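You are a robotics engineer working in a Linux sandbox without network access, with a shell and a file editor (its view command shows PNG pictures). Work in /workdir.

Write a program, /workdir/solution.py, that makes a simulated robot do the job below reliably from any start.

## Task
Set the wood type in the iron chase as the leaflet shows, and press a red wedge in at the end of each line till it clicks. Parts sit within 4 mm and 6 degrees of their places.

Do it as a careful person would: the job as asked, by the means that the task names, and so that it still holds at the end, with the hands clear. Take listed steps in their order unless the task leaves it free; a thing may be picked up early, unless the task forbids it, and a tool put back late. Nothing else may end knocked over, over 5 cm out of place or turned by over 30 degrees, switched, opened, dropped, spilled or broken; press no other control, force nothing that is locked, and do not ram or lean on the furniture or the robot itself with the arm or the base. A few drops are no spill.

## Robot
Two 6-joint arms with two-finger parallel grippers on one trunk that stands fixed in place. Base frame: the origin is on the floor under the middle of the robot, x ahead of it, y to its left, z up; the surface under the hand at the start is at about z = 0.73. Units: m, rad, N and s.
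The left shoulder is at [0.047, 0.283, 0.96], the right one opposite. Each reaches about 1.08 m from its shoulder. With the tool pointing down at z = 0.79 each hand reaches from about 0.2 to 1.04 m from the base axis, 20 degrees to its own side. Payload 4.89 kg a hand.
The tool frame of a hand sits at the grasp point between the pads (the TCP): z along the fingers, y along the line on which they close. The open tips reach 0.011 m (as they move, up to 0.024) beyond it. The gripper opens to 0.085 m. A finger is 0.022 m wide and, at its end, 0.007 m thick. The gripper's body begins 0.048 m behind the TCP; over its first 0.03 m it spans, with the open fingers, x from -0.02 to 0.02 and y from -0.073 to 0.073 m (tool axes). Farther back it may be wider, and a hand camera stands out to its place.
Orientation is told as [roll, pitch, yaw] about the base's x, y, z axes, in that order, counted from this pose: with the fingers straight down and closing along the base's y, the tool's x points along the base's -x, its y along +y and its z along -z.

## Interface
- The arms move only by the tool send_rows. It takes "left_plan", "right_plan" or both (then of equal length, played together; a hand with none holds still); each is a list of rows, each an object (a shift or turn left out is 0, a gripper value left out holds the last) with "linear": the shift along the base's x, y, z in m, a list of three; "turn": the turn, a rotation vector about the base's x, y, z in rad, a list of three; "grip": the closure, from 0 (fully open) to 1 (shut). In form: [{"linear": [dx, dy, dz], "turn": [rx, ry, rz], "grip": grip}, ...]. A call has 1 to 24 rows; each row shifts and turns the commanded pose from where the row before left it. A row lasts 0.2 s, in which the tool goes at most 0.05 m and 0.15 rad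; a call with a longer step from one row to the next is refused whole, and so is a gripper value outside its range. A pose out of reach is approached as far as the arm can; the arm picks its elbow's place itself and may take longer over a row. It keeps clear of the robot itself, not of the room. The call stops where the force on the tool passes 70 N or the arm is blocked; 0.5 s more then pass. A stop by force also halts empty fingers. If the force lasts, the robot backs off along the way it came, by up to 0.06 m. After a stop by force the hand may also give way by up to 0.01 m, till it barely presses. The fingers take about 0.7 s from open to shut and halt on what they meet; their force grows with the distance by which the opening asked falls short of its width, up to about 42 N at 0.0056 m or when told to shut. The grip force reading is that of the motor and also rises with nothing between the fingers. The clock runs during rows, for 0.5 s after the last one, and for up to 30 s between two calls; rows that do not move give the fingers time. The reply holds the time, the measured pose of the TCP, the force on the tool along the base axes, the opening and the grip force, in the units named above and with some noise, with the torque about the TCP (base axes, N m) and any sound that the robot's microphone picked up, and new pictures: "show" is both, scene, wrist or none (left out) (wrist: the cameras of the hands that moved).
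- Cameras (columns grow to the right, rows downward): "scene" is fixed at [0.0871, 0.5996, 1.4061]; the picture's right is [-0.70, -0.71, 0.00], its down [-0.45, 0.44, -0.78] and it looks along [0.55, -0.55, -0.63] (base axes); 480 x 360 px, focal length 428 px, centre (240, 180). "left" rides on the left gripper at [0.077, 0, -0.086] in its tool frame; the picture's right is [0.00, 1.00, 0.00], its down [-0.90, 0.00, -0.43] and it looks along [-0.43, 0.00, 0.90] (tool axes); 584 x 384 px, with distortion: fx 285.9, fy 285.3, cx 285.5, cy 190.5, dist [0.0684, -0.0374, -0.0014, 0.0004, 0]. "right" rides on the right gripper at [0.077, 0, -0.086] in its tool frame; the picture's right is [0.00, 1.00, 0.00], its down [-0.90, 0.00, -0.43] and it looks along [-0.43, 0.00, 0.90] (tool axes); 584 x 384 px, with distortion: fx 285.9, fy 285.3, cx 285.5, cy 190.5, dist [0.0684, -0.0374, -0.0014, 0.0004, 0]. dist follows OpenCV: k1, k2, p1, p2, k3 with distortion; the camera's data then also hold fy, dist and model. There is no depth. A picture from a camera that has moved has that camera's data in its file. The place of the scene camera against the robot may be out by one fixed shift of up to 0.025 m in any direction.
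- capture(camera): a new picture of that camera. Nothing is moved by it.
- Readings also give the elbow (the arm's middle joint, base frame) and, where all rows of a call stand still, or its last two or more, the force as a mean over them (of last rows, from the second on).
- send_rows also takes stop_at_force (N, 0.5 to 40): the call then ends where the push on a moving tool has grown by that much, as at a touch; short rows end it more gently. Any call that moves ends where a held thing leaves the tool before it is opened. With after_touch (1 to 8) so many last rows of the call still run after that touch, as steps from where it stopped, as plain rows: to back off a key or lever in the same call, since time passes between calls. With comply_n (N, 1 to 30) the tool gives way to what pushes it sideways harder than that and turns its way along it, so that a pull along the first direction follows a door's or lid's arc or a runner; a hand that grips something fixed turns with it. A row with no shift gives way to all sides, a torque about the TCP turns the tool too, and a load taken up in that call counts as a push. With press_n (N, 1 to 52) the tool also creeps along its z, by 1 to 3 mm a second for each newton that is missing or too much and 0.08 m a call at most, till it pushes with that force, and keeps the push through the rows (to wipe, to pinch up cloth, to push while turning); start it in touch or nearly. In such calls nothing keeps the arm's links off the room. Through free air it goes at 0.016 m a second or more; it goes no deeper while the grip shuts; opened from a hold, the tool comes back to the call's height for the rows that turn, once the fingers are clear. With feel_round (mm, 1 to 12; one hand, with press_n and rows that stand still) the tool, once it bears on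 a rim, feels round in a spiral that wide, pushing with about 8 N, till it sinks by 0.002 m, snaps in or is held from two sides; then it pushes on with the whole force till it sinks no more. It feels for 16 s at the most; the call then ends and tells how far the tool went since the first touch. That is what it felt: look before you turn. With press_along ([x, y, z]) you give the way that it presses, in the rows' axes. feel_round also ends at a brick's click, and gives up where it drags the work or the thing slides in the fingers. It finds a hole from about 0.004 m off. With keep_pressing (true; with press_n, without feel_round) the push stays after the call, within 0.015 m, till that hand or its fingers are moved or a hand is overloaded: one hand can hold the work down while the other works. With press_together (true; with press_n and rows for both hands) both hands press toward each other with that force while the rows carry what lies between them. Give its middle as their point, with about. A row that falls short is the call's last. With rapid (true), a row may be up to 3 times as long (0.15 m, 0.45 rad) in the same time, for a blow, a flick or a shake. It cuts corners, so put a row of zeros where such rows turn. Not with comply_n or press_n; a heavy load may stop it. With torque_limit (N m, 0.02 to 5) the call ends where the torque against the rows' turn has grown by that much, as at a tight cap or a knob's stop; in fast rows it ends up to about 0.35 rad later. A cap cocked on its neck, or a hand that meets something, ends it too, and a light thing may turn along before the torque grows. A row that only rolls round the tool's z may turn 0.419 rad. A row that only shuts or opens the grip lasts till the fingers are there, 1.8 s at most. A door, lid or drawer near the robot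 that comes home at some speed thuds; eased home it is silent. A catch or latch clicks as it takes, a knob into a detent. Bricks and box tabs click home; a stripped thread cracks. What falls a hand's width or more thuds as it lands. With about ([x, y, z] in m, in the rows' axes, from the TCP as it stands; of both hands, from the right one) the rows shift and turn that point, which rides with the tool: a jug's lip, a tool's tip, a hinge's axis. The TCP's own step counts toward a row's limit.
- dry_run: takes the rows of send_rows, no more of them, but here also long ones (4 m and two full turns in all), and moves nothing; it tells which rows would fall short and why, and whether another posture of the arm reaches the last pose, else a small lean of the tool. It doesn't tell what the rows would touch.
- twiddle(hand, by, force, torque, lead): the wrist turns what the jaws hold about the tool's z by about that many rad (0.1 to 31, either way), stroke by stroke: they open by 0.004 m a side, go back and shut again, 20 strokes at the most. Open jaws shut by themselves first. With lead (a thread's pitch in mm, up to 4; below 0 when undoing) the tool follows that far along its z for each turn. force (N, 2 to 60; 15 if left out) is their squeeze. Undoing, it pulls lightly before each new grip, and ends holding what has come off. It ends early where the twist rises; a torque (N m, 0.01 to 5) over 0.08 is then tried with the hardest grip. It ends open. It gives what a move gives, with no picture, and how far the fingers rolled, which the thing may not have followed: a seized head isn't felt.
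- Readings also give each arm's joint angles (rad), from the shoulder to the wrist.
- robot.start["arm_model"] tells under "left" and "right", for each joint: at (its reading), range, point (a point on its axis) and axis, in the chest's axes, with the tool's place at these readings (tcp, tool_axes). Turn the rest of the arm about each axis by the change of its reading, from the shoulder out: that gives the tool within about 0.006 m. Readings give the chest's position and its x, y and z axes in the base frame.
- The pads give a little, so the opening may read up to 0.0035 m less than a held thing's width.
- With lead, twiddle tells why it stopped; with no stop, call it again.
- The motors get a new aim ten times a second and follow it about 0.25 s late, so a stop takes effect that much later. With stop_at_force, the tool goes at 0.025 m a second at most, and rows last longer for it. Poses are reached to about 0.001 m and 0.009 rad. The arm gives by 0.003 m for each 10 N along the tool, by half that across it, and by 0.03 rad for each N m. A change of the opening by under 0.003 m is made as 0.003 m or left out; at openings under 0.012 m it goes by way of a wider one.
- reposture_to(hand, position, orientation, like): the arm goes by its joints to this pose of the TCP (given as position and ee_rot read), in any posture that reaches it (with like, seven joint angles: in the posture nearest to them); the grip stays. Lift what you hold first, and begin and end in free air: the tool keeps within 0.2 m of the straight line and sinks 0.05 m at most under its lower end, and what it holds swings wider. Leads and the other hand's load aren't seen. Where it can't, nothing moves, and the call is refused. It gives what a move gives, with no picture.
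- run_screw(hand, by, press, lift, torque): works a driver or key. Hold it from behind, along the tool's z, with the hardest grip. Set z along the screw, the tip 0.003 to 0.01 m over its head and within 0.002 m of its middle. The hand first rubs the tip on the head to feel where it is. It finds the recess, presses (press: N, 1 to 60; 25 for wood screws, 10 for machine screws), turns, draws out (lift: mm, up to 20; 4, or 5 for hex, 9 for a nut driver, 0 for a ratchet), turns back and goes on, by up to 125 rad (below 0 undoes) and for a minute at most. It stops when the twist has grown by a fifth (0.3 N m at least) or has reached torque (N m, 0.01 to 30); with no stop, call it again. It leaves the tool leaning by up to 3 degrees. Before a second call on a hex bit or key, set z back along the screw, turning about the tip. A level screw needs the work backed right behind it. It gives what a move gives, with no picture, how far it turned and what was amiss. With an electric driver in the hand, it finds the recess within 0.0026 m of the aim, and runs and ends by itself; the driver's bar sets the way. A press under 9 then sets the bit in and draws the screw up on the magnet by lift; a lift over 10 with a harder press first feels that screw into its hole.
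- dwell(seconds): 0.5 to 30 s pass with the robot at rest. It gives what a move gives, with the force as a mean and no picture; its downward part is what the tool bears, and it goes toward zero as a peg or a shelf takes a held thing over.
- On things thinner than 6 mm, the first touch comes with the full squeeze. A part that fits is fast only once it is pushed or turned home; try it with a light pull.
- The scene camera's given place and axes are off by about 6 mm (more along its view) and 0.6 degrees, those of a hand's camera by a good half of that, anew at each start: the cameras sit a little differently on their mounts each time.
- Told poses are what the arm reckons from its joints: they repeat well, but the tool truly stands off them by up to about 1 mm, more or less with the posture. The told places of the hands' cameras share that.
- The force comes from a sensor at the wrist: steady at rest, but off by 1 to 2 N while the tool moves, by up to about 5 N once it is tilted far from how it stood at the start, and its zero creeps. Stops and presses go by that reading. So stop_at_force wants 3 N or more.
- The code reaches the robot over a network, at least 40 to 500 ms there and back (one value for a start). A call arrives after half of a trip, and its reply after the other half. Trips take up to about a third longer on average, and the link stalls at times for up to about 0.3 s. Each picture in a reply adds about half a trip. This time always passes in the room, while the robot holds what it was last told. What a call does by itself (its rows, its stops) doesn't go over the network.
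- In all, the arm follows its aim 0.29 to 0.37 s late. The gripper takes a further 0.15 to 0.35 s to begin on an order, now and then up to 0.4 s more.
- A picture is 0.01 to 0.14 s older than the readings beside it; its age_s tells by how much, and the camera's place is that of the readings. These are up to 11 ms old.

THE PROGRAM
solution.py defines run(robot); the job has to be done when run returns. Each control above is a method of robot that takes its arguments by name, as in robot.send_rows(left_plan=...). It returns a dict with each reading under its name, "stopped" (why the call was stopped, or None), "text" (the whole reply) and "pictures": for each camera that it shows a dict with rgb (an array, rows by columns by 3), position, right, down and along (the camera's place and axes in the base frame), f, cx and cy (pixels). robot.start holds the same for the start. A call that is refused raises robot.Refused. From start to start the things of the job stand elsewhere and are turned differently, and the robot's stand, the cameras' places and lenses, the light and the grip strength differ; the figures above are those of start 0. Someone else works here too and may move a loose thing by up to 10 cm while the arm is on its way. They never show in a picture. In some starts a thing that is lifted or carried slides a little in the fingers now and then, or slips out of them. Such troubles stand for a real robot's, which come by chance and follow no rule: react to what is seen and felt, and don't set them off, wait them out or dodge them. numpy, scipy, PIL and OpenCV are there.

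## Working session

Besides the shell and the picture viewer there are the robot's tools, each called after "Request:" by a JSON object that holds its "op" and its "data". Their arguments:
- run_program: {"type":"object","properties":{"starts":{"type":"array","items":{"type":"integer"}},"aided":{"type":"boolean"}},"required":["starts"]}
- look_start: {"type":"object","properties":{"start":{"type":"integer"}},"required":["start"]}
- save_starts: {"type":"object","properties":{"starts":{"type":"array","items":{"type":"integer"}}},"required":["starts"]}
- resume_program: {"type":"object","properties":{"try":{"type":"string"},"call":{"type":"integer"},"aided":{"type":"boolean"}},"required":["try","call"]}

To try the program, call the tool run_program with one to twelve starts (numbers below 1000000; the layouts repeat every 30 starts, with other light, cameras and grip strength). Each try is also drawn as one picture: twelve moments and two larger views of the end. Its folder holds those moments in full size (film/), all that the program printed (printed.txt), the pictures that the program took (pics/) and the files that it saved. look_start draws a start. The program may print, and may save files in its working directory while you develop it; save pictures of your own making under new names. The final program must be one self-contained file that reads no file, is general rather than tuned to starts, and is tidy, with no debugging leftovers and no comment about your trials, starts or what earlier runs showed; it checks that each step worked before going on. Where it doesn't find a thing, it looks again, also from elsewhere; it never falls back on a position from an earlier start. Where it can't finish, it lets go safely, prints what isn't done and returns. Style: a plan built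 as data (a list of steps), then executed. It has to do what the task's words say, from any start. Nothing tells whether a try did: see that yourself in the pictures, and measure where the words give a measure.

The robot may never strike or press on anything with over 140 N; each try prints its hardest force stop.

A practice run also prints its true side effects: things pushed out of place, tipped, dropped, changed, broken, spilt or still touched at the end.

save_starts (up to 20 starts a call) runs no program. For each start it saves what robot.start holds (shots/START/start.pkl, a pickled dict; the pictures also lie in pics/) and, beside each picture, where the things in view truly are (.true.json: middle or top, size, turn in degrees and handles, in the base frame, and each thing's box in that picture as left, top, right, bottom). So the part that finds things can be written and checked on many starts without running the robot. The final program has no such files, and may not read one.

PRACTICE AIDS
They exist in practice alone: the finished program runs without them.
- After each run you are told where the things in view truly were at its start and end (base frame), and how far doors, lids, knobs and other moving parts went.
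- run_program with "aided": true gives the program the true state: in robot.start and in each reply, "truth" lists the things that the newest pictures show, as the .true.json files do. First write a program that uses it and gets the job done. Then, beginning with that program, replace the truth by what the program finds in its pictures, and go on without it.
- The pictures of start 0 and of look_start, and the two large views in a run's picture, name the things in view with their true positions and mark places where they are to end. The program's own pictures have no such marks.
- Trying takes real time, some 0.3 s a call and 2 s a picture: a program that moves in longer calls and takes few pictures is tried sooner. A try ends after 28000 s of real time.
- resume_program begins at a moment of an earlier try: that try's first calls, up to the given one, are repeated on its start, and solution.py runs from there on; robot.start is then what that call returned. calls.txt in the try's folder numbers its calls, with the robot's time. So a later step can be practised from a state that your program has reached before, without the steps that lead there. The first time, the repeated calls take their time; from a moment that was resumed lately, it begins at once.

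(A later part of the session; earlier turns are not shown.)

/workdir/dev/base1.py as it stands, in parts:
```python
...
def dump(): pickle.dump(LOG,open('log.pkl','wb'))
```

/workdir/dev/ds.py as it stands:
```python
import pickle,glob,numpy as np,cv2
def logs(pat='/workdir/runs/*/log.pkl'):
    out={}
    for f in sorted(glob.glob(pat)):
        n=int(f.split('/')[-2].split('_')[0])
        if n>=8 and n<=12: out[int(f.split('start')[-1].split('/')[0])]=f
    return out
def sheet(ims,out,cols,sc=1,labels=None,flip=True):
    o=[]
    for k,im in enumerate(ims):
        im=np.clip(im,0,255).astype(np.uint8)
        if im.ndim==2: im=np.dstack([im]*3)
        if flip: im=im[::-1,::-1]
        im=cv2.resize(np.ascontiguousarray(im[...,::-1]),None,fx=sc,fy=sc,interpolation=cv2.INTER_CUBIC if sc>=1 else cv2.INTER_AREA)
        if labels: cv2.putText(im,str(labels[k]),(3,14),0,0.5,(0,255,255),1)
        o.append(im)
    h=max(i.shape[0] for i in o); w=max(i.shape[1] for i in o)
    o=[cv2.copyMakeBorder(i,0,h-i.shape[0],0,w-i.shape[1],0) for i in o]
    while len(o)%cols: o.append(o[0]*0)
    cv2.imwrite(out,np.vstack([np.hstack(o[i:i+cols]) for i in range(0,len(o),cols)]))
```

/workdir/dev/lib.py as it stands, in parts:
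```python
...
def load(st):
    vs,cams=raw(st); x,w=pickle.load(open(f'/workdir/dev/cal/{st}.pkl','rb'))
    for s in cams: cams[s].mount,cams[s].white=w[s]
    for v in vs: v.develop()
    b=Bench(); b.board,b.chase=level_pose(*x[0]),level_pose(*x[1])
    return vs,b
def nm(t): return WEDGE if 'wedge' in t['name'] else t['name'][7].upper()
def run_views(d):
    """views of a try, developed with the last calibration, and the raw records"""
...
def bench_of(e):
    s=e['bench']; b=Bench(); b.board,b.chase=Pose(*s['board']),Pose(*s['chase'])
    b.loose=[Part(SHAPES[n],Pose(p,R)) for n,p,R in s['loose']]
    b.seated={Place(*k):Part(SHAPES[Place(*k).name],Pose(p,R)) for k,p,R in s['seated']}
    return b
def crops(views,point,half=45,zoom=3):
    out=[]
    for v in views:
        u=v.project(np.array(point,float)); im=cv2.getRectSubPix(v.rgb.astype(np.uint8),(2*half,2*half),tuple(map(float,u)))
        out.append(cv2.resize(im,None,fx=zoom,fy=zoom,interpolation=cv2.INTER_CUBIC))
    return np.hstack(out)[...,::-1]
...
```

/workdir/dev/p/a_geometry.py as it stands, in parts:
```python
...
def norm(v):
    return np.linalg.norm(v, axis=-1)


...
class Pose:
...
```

```bash
cd /workdir; python3 dev/sum.py 014_start13 014_start16 014_start7 | cut -c1-190
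```

```text
===== 014_start13
 61.5 #19 stock v17 19 - [] + [......'S7:0.10@[779, 399, 754]y-94', .'w90:0.01@[662, -206, 739]y-88', 'I58:0.27@[790, -202, 747]y61', ..'S0:0.22@[641, -66, 753]y-155', ....'I61:0.14@[529, 36
 231.8 #51  inspect v41 [635. 383. 752.] w None
 231.8 #51  inspect v41 [ 662. -206. 739.] w w90:0.01@[662, -205, 739]y-53
 231.8 #51  inspect v41 [635. 383. 752.] C None
 231.8 #51  inspect v41 [635. 383. 752.] w None
 231.8 #51  inspect v41 [635. 383. 752.] N None
 231.8 #51  inspect v41 [529. 362. 737.] C C122:0.15@[524, 366, 745]y-155
 231.8 #51  inspect v41 [529. 362. 737.] w None
 231.8 #51  inspect v41 [529. 362. 737.] N N91:0.19@[532, 368, 745]y-105
 231.8 #51  inspect v41 [ 790. -202. 747.] C C95:0.07@[792, -203, 750]y73
 231.8 #51  inspect v41 [ 790. -202. 747.] w None
 231.8 #51  inspect v41 [ 790. -202. 747.] N N90:0.06@[792, -203, 746]y10
 313.0 #70 stock v57 19 - [.] + [.'C37:0.38@[792, -204, 748]y-111', .] strays []
 353.1 #77  inspect v63 [ 792. -204. 748.] I I92:0.14@[792, -203, 752]y-2
 353.1 #77  inspect v63 [ 792. -204. 748.] N N90:0.07@[792, -204, 746]y180
 558.4 #159 PLAN the I of COINS None 0.0s
 611.6 #174 stock v98 19 - [] + [] strays []
 708.5 #194  inspect v113 [ 662. -205. 739.] w w90:0.01@[662, -205, 739]y63
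 708.5 #194  inspect v113 [ 792. -204. 746.] I I94:0.14@[792, -203, 753]y29
 708.5 #194  inspect v113 [ 792. -204. 746.] N N90:0.07@[792, -203, 746]y32
 708.5 #194  inspect v113 [524. 366. 745.] I I117:0.08@[523, 365, 742]y-172
 708.5 #194  inspect v113 [524. 366. 745.] N N90:0.19@[531, 368, 745]y-108
 708.5 #194 MISHAP there is no I that a hand can take
 708.5 #194 PLAN the I of COINS left I117:0.08@[523, 365, 742]y-172 w38/48 yaw-17 lean20 clear4.5 -> [499. 363. 737.] yaw0 lean12 up[1. 0. 0.] 0.2s
 729.7 #199 MISHAP the I is not between the fingers as it should be
 749.1 #204 stock v117 19 - [] + ['I67:0.10@[538, 380, 742]y14'] strays []
 749.1 #204  inspect v117 [538. 380. 742.] I I90:0.10@[533, 381, 737]y4
 749.1 #204 PLAN the I of COINS right I90:0.10@[533, 381, 737]y4 w38/48 yaw-15 lean35 clear2.3 -> [579. 383. 754.] yaw-60 lean55 up[0. 0. 1.] 0.1s
 772.3 #212 TRAVEL right from [522.1 384.6 791.4] -12.951744266557316 [ -7.7 -34.3  0. ] to [589.6 365.2 802.8] -60.00000000000002 [47.6 27.5 -0. ] got [524.3 384.6 792.1] -14.66544467485860
 772.3 #212 MISHAP the right arm did not get where it was sent
 776.9 #214  carry v119 I misfit 0.51 area 758 shift [ 0.1 -0.1 -0.7] turn [0. 0.9 0. ]
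 803.3 #222 stock v122 19 - [] + ['I17:0.40@[498, 331, 749]y-145'] strays []
 803.3 #222  inspect v122 [498. 331. 749.] I I124:0.07@[497, 332, 742]y-151
 803.3 #222 PLAN the I of COINS right I124:0.07@[497, 332, 742]y-151 w38/48 yaw31 lean34 clear5.3 -> [499. 332. 737.] yaw0 lean0 up[1. 0. 0.] 0.2s
 815.1 #224  confirm v123 I misfit 0.38 area 985 shift [-1.1 1.9 -0. ] turn [-0.  0. -0.2]
 815.1 #224 MISHAP the I is not where it was
 836.4 #229 stock v126 19 - [] + [] strays []
 836.4 #229 PLAN the I of COINS right I124:0.07@[497, 332, 742]y-151 w38/48 yaw31 lean34 clear5.3 -> [499. 332. 737.] yaw0 lean0 up[1. 0. 0.] 0.2s
 846.5 #231  confirm v127 I misfit 0.39 area 985 shift [-1.2 1.9 0. ] turn [ 0.  0. -0.3]
 857.7 #236  carry v128 I misfit 0.41 area 903 shift [-0.2 0.1 -0.5] turn [ 0. 2. -0.]
 860.0 #237   . r s6} want [ 0.2 -0.1 -27.3] miss [-0.3 0.4 1. ] z766.9 F [ 0.4 -0.2 1.1] gap38.1 STOP
 860.0 #237 MISHAP the I met something over the free spot
 863.3 #239  carry v129 I misfit 0.42 area 902 shift [-0.8 -0. -0.7] turn [-0.  1.5 -0. ]
 866.7 #241   . r s4} want [-0.4 0.4 -8.7] miss [ 0.5 -0.4 8.6] z766.8 F [-0.5 -0.5 1.7] gap38.1 STOP
 866.7 #241 MISHAP the I met something over the free spot
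 870.1 #243  carry v130 I misfit 0.39 area 908 shift [-0.4 0.1 -0.9] turn [0. 1.6 0. ]
 872.4 #244   . r s6} want [ -0.  0.8 -27.3] miss [-0.3 0.1 0.8] z766.7 F [ 0.2 -0.4 1.3] gap38.1 STOP
 872.4 #244 MISHAP the I met something over the free spot
 875.7 #246  carry v131 I misfit 0.41 area 904 shift [-0.2 0. -0.5] turn [ 0. 2. -0.]
 878.0 #247   . r s6} want [ -0.4 -0.7 -27.3] miss [ 0. -0.1 0.8] z766.7 F [0.3 0.5 1.3] gap38.1 STOP
 878.0 #247 MISHAP the I met something over the free spot
 878.0 #247 PLAN the I of COINS None 0.0s
 949.9 #266 stock v147 19 - [] + ['I21:0.46@[496, 334, 746]y-5'] strays []
1048.5 #286  inspect v162 [ 662. -205. 739.] w w90:0.01@[662, -205, 739]y-142
1048.5 #286  inspect v162 [ 792. -203. 746.] I I95:0.15@[792, -203, 751]y-166
1048.5 #286  inspect v162 [ 792. -203. 746.] N N90:0.07@[792, -203, 746]y177
1048.5 #286  inspect v162 [496. 334. 746.] I I90:0.06@[495, 332, 737]y50
1048.5 #286  inspect v162 [496. 334. 746.] N N76:0.21@[491, 330, 730]y-87
1048.5 #286 MISHAP there is no I that a hand can take
1063.0 #288  carry v163 I misfit 0.94 area 971 shift [-0.3 0.2 0.6] turn [ 0.  0.9 -0. ]
1084.0 #295 stock v166 19 - [] + [] strays []
1084.0 #295 PLAN the I of COINS right I90:0.06@[495, 332, 737]y50 w38/48 yaw-0 lean35 clear2.3 -> [500. 281. 741.] yaw-60 lean55 up[0. 0. 1.] 0.1s
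1094.6 #297  confirm v167 I misfit 0.14 area 826 shift [3.2 0.8 0. ] turn [0. 0. 2.]
1133.7 #310 stock v171 19 - [] + [.] strays []
1162.7 #322 PLAN the N of COINS right N90:0.07@[792, -203, 746]y177 w38/44 yaw-105 lean12 clear1.8 -> [ 790. -145. 758.] yaw120 lean12 up[1. 0. 0.] 0.6s
1214.8 #338 stock v179 19 - [.] + ['I0:0.50@[799, -148, 753]y121', 'I12:0.30@[705, 19, 754]y104'] strays [array([ 776., -141., 753.]), array([710., 42., 741.])]
1254.6 #346  inspect v185 [ 799. -148. 753.] N N90:0.14@[789, -145, 758]y-107
1254.6 #346  inspect v185 [ 776. -141. 753.] N None
1254.6 #346  inspect v185 [710. 42. 741.] N None
1254.6 #346 PLAN the N of COINS left N90:0.14@[789, -145, 758]y-107 w38/48 yaw122 lean45 clear8.2 -> [ 790. -145. 753.] yaw0 lean45 up[0. 0. 1.] 0.1s
1313.2 #363 stock v190 19 - [.] + [.'I23:0.28@[707, 22, 750]y115'] strays [array([ 776., -141., 753.]), array([710., 42., 741.])]
1350.6 #373  edges share 0.59 moved [ 0.3 0.2 -0.6]
1564.9 #464   . l {'press_n': 20} want [0 0 0] miss [ 0.9 0.3 -0.4] z792.9 F [-4.4 1. 20. ] gap0.0 
1598.0 #478   . l s5} want [ 0.2  0.3 -20.4] miss [-0.2 -0.5 1.2] z793.3 F [ 0. -0.4 2.4] gap0.0 STOP
1599.6 #479   . l {'press_n': 20} want [0 0 0] miss [ 0.2 0. -0.4] z792.9 F [-4.8 0.8 19.6] gap0.0 
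1602.5 #481 PLAN the wedge of BOOKS right w90:0.01@[662, -205, 739]y-142 w38/48 yaw-109 lean0 clear7.0 -> [ 660. -145. 751.] yaw60 lean0 up[-1. -0. -0.] 0.5s
1650.4 #497 stock v225 19 - [] + ['w90:0.03@[660, -145, 751]y-7'] strays [array([ 776., -141., 753.]), array([710., 42., 741.])]
1650.4 #497  inspect v225 [ 660. -145. 751.] w w90:0.02@[660, -145, 751]y-44
1650.4 #497 PLAN the wedge of BOOKS right w90:0.02@[660, -145, 751]y-44 w38/48 yaw-120 lean45 clear4.1 -> [ 660. -145. 752.] yaw60 lean45 up[0. 0. 1.] 0.1s
1703.3 #513 stock v230 19 - [] + [.] strays [array([ 776., -141., 753.]), array([710., 42., 741.])]
1726.7 #521   . r s5} want [ -0.5 -0.7 -10.8] miss [0.1 1. 1.7] z785.3 F [0. 2.5 0.4] gap38.1 STOP
1757.4 #532 cpu 101 views 236
===== 014_start16
 63.3 #19 stock v17 19 - [] + [.............'w90:0.01@[625, -198, 739]y161', ...'E90:0.10@[710, -301, 740]y99', 'I40:0.37@[674, 447, 744]y-59'] strays []
 173.7 #38  inspect v32 [ 625. -198. 739.] w w90:0.03@[625, -198, 739]y-22
 173.7 #38  inspect v32 [ 710. -301. 740.] C C90:0.12@[709, -300, 741]y-49
 173.7 #38  inspect v32 [ 710. -301. 740.] I I91:0.12@[708, -300, 747]y-139
 173.7 #38  inspect v32 [674. 447. 744.] C C112:0.05@[673, 445, 736]y90
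 173.7 #38  inspect v32 [674. 447. 744.] I I110:0.07@[672, 447, 742]y75
 269.5 #72   . l s5} want [ -0.4 -0.2 -11.9] miss [0.7 0.5 6.7] z789.7 F [ 1.1 -0.7 0.5] gap38.1 STOP
 305.5 #88 PLAN the S of CARDS left S0:0.10@[895, 280, 754]y-100 w38/44 yaw80 lean9 clear2.1 0.1s
 338.0 #101 PLAN the C of COINS right C90:0.12@[709, -300, 741]y-49 w38/48 yaw-64 lean0 clear4.1 -> [ 680. -245. 753.] yaw-30 lean0 up[1. 0. 0.] 0.6s
 379.3 #115 stock v52 19 - [.] + [.'E49:0.37@[681, -243, 752]y-14'] strays []
 379.3 #115  inspect v52 [ 681. -243. 752.] C C90:0.08@[680, -244, 753]y138
 379.3 #115 PLAN the C of COINS right C90:0.08@[680, -244, 753]y138 w38/48 yaw-29 lean45 clear4.6 -> [ 680. -245. 754.] yaw0 lean45 up[0. 0. 1.] 0.1s
 428.8 #130 stock v57 19 - [] + [.] strays []
 485.4 #152 PLAN the I of COINS left I110:0.07@[672, 447, 742]y75 w38/44 yaw113 lean18 clear4.0 -> [679. 395. 749.] yaw-30 lean24 up[1. 0. 0.] 0.3s
 495.1 #154  confirm v64 I misfit 0.85 area 935 shift [0.8 0.3 0. ] turn [ 0. -0. -0.2]
 495.1 #154 MISHAP the I is not where it was
 516.1 #158 stock v67 19 - [] + [] strays []
 516.1 #158 PLAN the I of COINS left I110:0.07@[672, 447, 742]y75 w38/44 yaw113 lean18 clear4.0 -> [679. 395. 749.] yaw-30 lean24 up[1. 0. 0.] 0.3s
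 519.9 #159  confirm v68 I misfit 0.85 area 936 shift [ 1.  0.4 -0. ] turn [ 0.  0. -0.4]
 526.6 #162 MISHAP the I is not between the fingers as it should be
 552.4 #169 stock v71 19 - [] + ['I90:0.18@[665, 440, 737]y105'] strays []
 552.4 #169  inspect v71 [665. 440. 737.] I I90:0.09@[664, 445, 737]y-121
 552.4 #169 PLAN the I of COINS left I90:0.09@[664, 445, 737]y-121 w38/48 yaw112 lean0 clear5.0 -> [679. 395. 749.] yaw0 lean0 up[-1. -0. -0.] 0.3s
 557.7 #170  confirm v72 I misfit 0.32 area 952 shift [-2.2 2.  0. ] turn [-0. -0.  0.2]
 593.3 #182 stock v76 19 - [] + ['I13:0.40@[676, 395, 754]y-177'] strays []
 593.3 #182  inspect v76 [676. 395. 754.] I I90:0.06@[678, 395, 749]y-10
 593.3 #182 PLAN the I of COINS left I90:0.06@[678, 395, 749]y-10 w38/48 yaw1 lean45 clear2.8 -> [679. 395. 754.] yaw-30 lean45 up[0. 0. 1.] 0.1s
 616.2 #189  carry v78 I misfit 0.36 area 893 shift [-0.1 0.  0.2] turn [-0.  0.5 -0. ]
 638.7 #196 stock v81 19 - [] + [.] strays []
 697.6 #219 PLAN the S of COINS right S0:0.17@[831, -193, 754]y-159 w38/48 yaw21 lean9 clear10.0 0.1s
 914.6 #306 PLAN the wedge of COINS right w0:0.04@[753, -243, 752]y56 w38/48 yaw56 lean9 clear10.0 0.0s
 953.2 #322 PLAN the wedge of BOOKS right w90:0.03@[625, -198, 739]y-22 w38/48 yaw-9 lean35 clear4.3 -> [ 599. -194. 740.] yaw120 lean55 up[0. 0. 1.] 0.1s
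1002.0 #337 stock v116 19 - [] + [.] strays []
1058.8 #357 cpu 53 views 122
===== 014_start7
 64.5 #19 stock v17 19 - [] + [..........'N26:0.04@[859, -137, 750]y-119', .....'I61:0.21@[685, 431, 739]y20', ..] strays []
 176.6 #39  inspect v32 [ 859. -137. 750.] N N27:0.08@[859, -137, 750]y-119
 176.6 #39  inspect v32 [ 859. -137. 750.] I I9:0.37@[861, -134, 752]y74
 176.6 #39  inspect v32 [685. 431. 739.] N N122:0.22@[688, 431, 730]y-117
 176.6 #39  inspect v32 [685. 431. 739.] I I91:0.15@[683, 431, 742]y65
 323.5 #96 PLAN the C of COINS right C0:0.09@[910, 2, 754]y112 w22/32 yaw22 lean12 clear7.3 -> [780.  6. 754.] yaw-90 lean12 up[0. 0. 1.] 0.4s
 411.4 #130 PLAN the I of COINS left I91:0.15@[683, 431, 742]y65 w38/44 yaw-27 lean20 clear3.3 -> [650. 433. 737.] yaw0 lean0 up[-1. -0. -0.] 0.2s
 421.5 #134 MISHAP the I is not between the fingers as it should be
 440.1 #139 stock v59 19 - [] + ['I90:0.19@[686, 446, 737]y148'] strays []
 440.1 #139  inspect v59 [686. 446. 737.] I I90:0.12@[681, 446, 737]y-156
 440.1 #139 PLAN the I of COINS left I90:0.12@[681, 446, 737]y-156 w38/48 yaw-17 lean35 clear2.3 -> [650. 443. 742.] yaw-90 lean55 up[0. 0. 1.] 0.1s
 463.3 #146  carry v61 I misfit 0.29 area 715 shift [ 0.2 0.1 -0.1] turn [-0.  4.3 -0. ]
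 484.8 #153 stock v64 19 - [] + [.] strays []
 519.7 #166 PLAN the N of COINS right N27:0.08@[859, -137, 750]y-119 w38/48 yaw-115 lean17 clear8.7 -> [780.  6. 754.] yaw0 lean12 up[0. 0. 1.] 0.3s
 529.0 #168  confirm v68 N misfit 0.42 area 1519 shift [0.9 0.1 0. ] turn [-0.  0.  1.4]
 529.0 #168 MISHAP the N is not where it was
 542.1 #171 stock v71 19 - [] + [] strays []
 542.1 #171 PLAN the N of COINS right N27:0.08@[859, -137, 750]y-119 w38/48 yaw-115 lean17 clear8.7 -> [780.  6. 754.] yaw0 lean12 up[0. 0. 1.] 0.3s
 552.1 #173  confirm v72 N misfit 0.38 area 1519 shift [ 1.  0.2 -0. ] turn [ 0. -0.  1.2]
 568.8 #180   . r s4} want [-0.4 0.3 -8.7] miss [-0.2 0.2 1.7] z775.7 F [ 1. -0.9 1. ] gap38.0 STOP
 587.5 #185 stock v76 19 - [] + [.] strays []
 674.2 #219 PLAN the O of BOOKS left O0:0.07@[946, 400, 754]y-120 w38/48 yaw60 lean9 clear3.9 0.1s
 703.3 #231 PLAN the O of BOOKS left O0:0.04@[930, 70, 754]y-91 w30/40 yaw-1 lean12 clear7.3 -> [880. 67. 754.] yaw-120 lean12 up[0. 0. 1.] 0.4s
 722.1 #237  carry v90 O misfit 0.44 area 1228 shift [1.2 0.3 1.5] turn [0. 2.1 0. ]
 841.8 #289   . l {'press_n': 20} want [0 0 0] miss [ 0.5 -0.1 -0.4] z792.8 F [-3.6 -0.3 20.1] gap0.0 
 913.3 #319   . l s5} want [ 0.8  0.7 -20.4] miss [0.9 0.8 1. ] z793.2 F [ 2.1 -0.7 0.7] gap0.0 STOP
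 914.9 #320   . l {'press_n': 20} want [0 0 0] miss [ 0.4 0. -0.4] z792.8 F [-3.2 0.4 19.5] gap0.0 
 932.5 #326 cpu 45 views 111
```

```bash
cd /workdir/dev; cat > t_a.py <<'EOF'
from lib import *
rows=[]
def near(E,pt,lo,hi): return [i for i in range(lo,hi) if 'look_round' in E[i]['tag'] and norm((Pose(E[i]['p'],E[i]['R'])((0,0,0.06))-pt)[:2])<0.09][:3]
for run,pt,extra in (('014_start13',(.524,.364,.737),114),('014_start16',(.672,.446,.737),64),('014_start7',(.681,.433,.737),56)):
    V,E=run_views(run); idx=near(E,np.array(pt),18,45)+[extra]; print(idx)
    vs=[V[i] for i in idx]; a=crops(vs,pt,45,2)
    for v in vs: v.rgb=v.colours@np.float32([[255,220,0],[80,120,255],[255,0,0]])
    rows.append(np.hstack([a,crops(vs,pt,45,2)]))
cv2.imwrite('/tmp/a.png',np.vstack(rows))
EOF
python3 t_a.py
```

```text
[22, 33, 34, 114]
[30, 31, 32, 64]
[30, 31, 32, 56]
```

View /tmp/a.png

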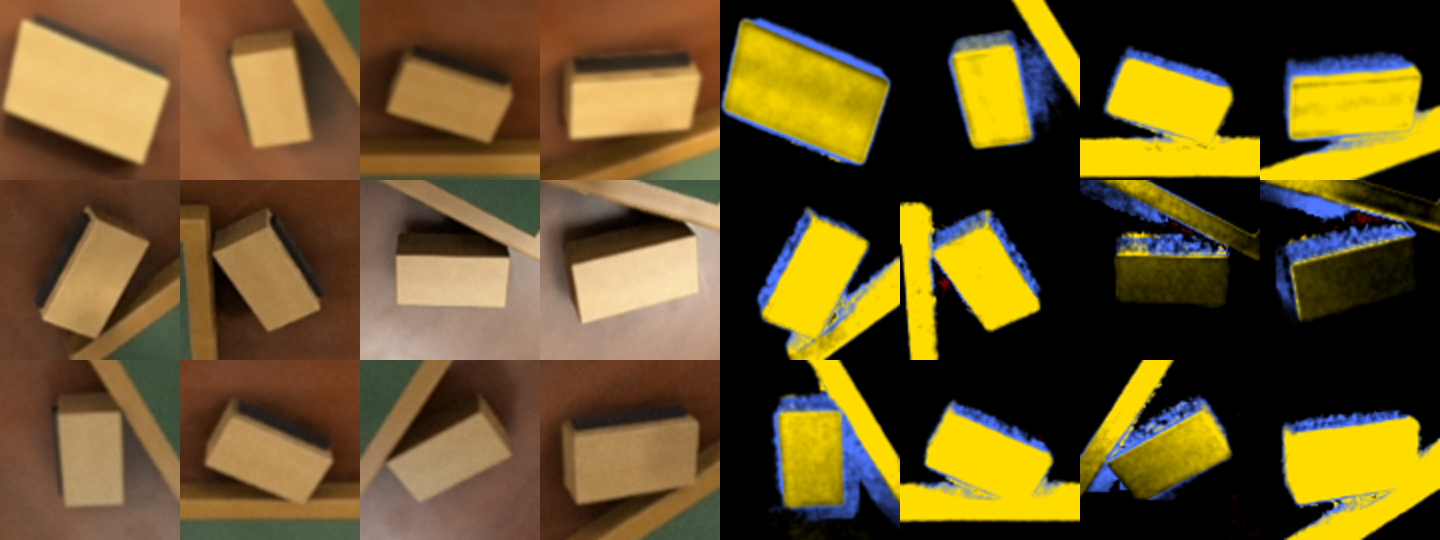

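```bash
cd /workdir/dev; python3 sum.py 014_start10 014_start9 014_start24 014_start1/ 014_start4 | grep -v "PLAN\|inspect\| stock" | cut -c1-150; cat > t_a.py <<'EOF'
from lib import *
rows=[]
for run in ('014_start10','014_start9'):
    V,E=run_views(run); b=bench_of(E[-1]); vs=V[-2:]; pt=b.chase((0.03,0,0.02))
    a=crops(vs,pt,130,1.3)
    for v in vs: v.rgb=v.colours@np.float32([[255,220,0],[80,120,255],[255,0,0]])
    rows.append(np.hstack([a,crops(vs,pt,130,1.3)]))
cv2.imwrite('/tmp/a.png',np.vstack(rows))
EOF
python3 t_a.py
```

```text
===== calls.txt
[Errno 20] Not a directory: '/workdir/runs/014_start1/calls.txt/dev.txt'
===== dev.txt
[Errno 20] Not a directory: '/workdir/runs/014_start1/dev.txt/dev.txt'
===== film
[Errno 2] No such file or directory: '/workdir/runs/014_start1/film/dev.txt'
===== film.png
[Errno 20] Not a directory: '/workdir/runs/014_start1/film.png/dev.txt'
===== pics
[Errno 2] No such file or directory: '/workdir/runs/014_start1/pics/dev.txt'
===== printed.txt
[Errno 20] Not a directory: '/workdir/runs/014_start1/printed.txt/dev.txt'
===== solution.py
[Errno 20] Not a directory: '/workdir/runs/014_start1/solution.py/dev.txt'
===== views.pkl
[Errno 20] Not a directory: '/workdir/runs/014_start1/views.pkl/dev.txt'
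===== 014_start10
 713.4 #232 MISHAP the S is not between the fingers as it should be
1031.2 #337  seen_at v119 wedge misfit 0.00 area 697 shift [0.5 2.4 0. ] turn [0. 0. 1.4]
1047.4 #343  seen_at v121 D misfit 0.20 area 1507 shift [0.9 0. 0. ] turn [0. 0. 4.3]
1047.4 #343 MISHAP out of place in the chase: the D of CARDS
1054.5 #345 cpu 49 views 122
===== 014_start24
 227.6 #51  seen_at v35 C misfit 0.31 area 1029 shift [0.4 0.6 0. ] turn [0. 0. 1.]
 254.9 #60   . l s5} want [ -0.4  0.4 -11.9] miss [0.1 0.7 2. ] z786.2 F [ 1.2 -0.2 1.6] gap38.1 STOP
 496.5 #152   . r {} want [ -4.8 367.7  2.7] miss [  3.9 -274.4  -2.5] z811.1 F [-0.3 -0.1 0.3] gap0.0 STOP
 496.5 #152 TRAVEL right from [ 748.2 -248.2 810.9] -15.698441977991898 [-0.1 0.4 0. ] to [743.4 119.5 813.6] 90.0063980425409 [0. 0. 0.] got [ 747.3 
 496.5 #152 MISHAP the right arm was stopped on its way: STOP
 695.2 #217   . l s5} want [ -0.3 -0.2 -11.8] miss [ 0.5 -0.1 1.4] z783.8 F [ 1.4 -0.7 1.5] gap38.1 STOP
 722.6 #226  carry v83 S misfit 0.33 area 1123 shift [-1.3 -0.  0. ] turn [-0. -0.3 -0. ]
 751.7 #234  confirm v87 S misfit 0.29 area 837 shift [1.6 3. 0. ] turn [ 0. -0.  0.7]
 859.6 #272   . l s5} want [ -0.2 -0. -19.5] miss [0.5 0.1 1.4] z793.1 F [ 1.2 -0.8 0.9] gap0.0 STOP
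 898.5 #287   . r s5} want [ -0.4  0.2 -19.6] miss [ 0.3 -0.1 1.9] z793.6 F [0.2 0.3 1. ] gap0.0 STOP
 998.3 #321  seen_at v110 D misfit 0.23 area 1480 shift [0.9 0.3 0. ] turn [0. 0. 3.7]
1005.5 #323 cpu 42 views 111
===== 014_start4
 179.1 #43   . r s5} want [ 0.  0.5 -11.6] miss [-0.4 0.4 9.6] z792.3 F [ 0.1 -0.1 0.9] gap38.0 STOP
 702.8 #253   . l {'press_n': 20} want [0 0 0] miss [ 0.5 -0.1 -0.4] z792.6 F [-3.5 1.1 19.5] gap0.0 
 785.2 #287 cpu 38 views 96
===== 014_start9
 231.2 #69 MISHAP the D is not between the fingers as it should be
 323.8 #104  carry v47 C misfit 0.31 area 846 shift [0.8 0.2 0.7] turn [-0.  2.4 -0. ]
 405.1 #137  carry v55 I misfit 0.37 area 589 shift [0.2 0. 0.5] turn [-0. 0. 0.]
 592.3 #216  carry v74 O misfit 0.41 area 1242 shift [0.8 0. 1.2] turn [-0.  1.9 -0. ]
 642.9 #239   . l s5} want [ -0.4 -0.4 -12. ] miss [-0.1 0.3 7.1] z789.7 F [ 0.3 -0.2 -1. ] gap38.0 STOP
 810.1 #311  seen_at v96 D misfit 0.20 area 1472 shift [0.5 0.4 0. ] turn [0. 0. 4.4]
 810.1 #311 MISHAP out of place in the chase: the D of CARDS
 817.3 #313 cpu 36 views 97
```

View /tmp/a.png

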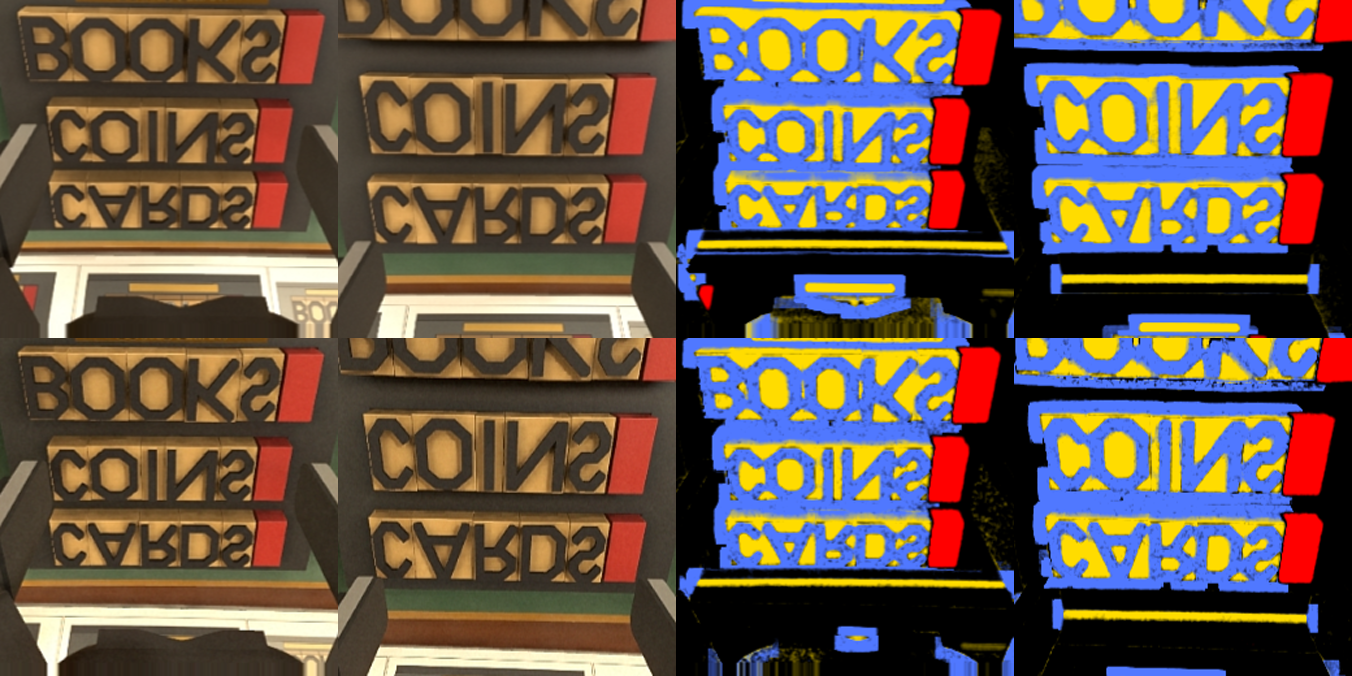

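```bash
cd /workdir/dev; python3 - <<'EOF'
import json,glob
t=json.load(open(glob.glob('/workdir/shots/13/pics/*scene*.true.json')[0])); print(type(t), (t if isinstance(t,list) else list(t.values())[0])[7])
EOF
cat > mk_odd.py <<'EOF'
from lib import *
import json
def truth(st):
    T={}
    for f in glob.glob(f'/workdir/shots/{st%30}/pics/*.true.json'):
        t=json.load(open(f)); t=t if isinstance(t,list) else list(t.values())[0]
        for o in t:
            if o['name'].startswith('letter'): T[tuple(np.round(o['centre'],3))]=o
    return list(T.values())
def cases():
    """(label, name, centre, tilt, bench without the part, close views)"""
    for d in sorted(glob.glob('/workdir/runs/01[2-9]*')+glob.glob('/workdir/runs/0[2-9]*')):
        if not os.path.exists(d+'/views.pkl'): continue
        st=int(d.split('start')[1]); E=pickle.load(open(d+'/views.pkl','rb'))
        first=min([i for i,e in enumerate(E) if e['tag'].startswith('confirm')]+[len(E)])
        for o in truth(st):
            c=np.array(o['centre'])
            if o.get('tilt',0)<5: continue
            def aim(e):
                p=e['pic']; a=np.array(p['along']); q=np.array(p['position']); return q+a*(0.742-q[2])/a[2]
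            R=[i for i in range(first) if 'look_round' in E[i]['tag']]
            tri=[R[k:k+3] for k in range(0,len(R)-2) if R[k+2]==R[k]+2 and all(abs(norm((aim(E[i])-c)[:2])-0.035)<0.014 for i in R[k:k+3])]
            if tri: yield d.split('/')[-1],nm(o),c,o['tilt'],tri[0]
if __name__=='__main__':
    C=list(cases()); pickle.dump(C,open('odd.pkl','wb')); print(len(C),[(c[0][1:],c[1],round(c[3])) for c in C])
EOF
python3 mk_odd.py
```

```text
Traceback (most recent call last):
  File "<stdin>", line 2, in <module>
TypeError: 'float' object is not subscriptable
Traceback (most recent call last):
  File "/workdir/dev/mk_odd.py", line 25, in <module>
    C=list(cases()); pickle.dump(C,open('odd.pkl','wb')); print(len(C),[(c[0][1:],c[1],round(c[3])) for c in C])
  File "/workdir/dev/mk_odd.py", line 16, in cases
    for o in truth(st):
             ~~~~~^^^^
  File "/workdir/dev/mk_odd.py", line 7, in truth
    for o in t:
             ^
TypeError: 'float' object is not iterable
```

```bash
cd /workdir/dev; python3 - <<'EOF'
import json,glob
t=json.load(open(glob.glob('/workdir/shots/13/pics/*scene*.true.json')[0])); print({k:(v if not isinstance(v,list) else v[7:8]) for k,v in t.items()})
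EOF
sed -i "s/t=t if isinstance(t,list) else list(t.values())\[0\]/t=next(v for v in t.values() if isinstance(v,list))/" mk_odd.py; python3 mk_odd.py
```

```text
{'time_s': 0.0, 'things': [{'name': 'letter i block', 'centre': [0.524, 0.364, 0.737], 'size': [0.014, 0.038, 0.023], 'yaw': -12.0, 'tilt': 90, 'foot_top_z': [0.73, 0.744], 'box': [227, 265, 247, 282]}]}
18 [('12_start0', 'S', 29), ('12_start0', 'N', 23), ('13_start10', 'S', 90), ('13_start10', 'S', 44), ('13_start24', 'S', 54), ('13_start3', 'N', 35), ('14_start1', 'A', 20), ('14_start1', 'N', 31), ('14_start10', 'S', 90), ('14_start10', 'S', 44), ('14_start13', 'I', 90), ('14_start13', 'N', 90), ('14_start16', 'C', 90), ('14_start16', 'I', 90), ('14_start24', 'S', 54), ('14_start4', 'A', 90), ('14_start7', 'I', 90), ('14_start7', 'N', 24)]
```

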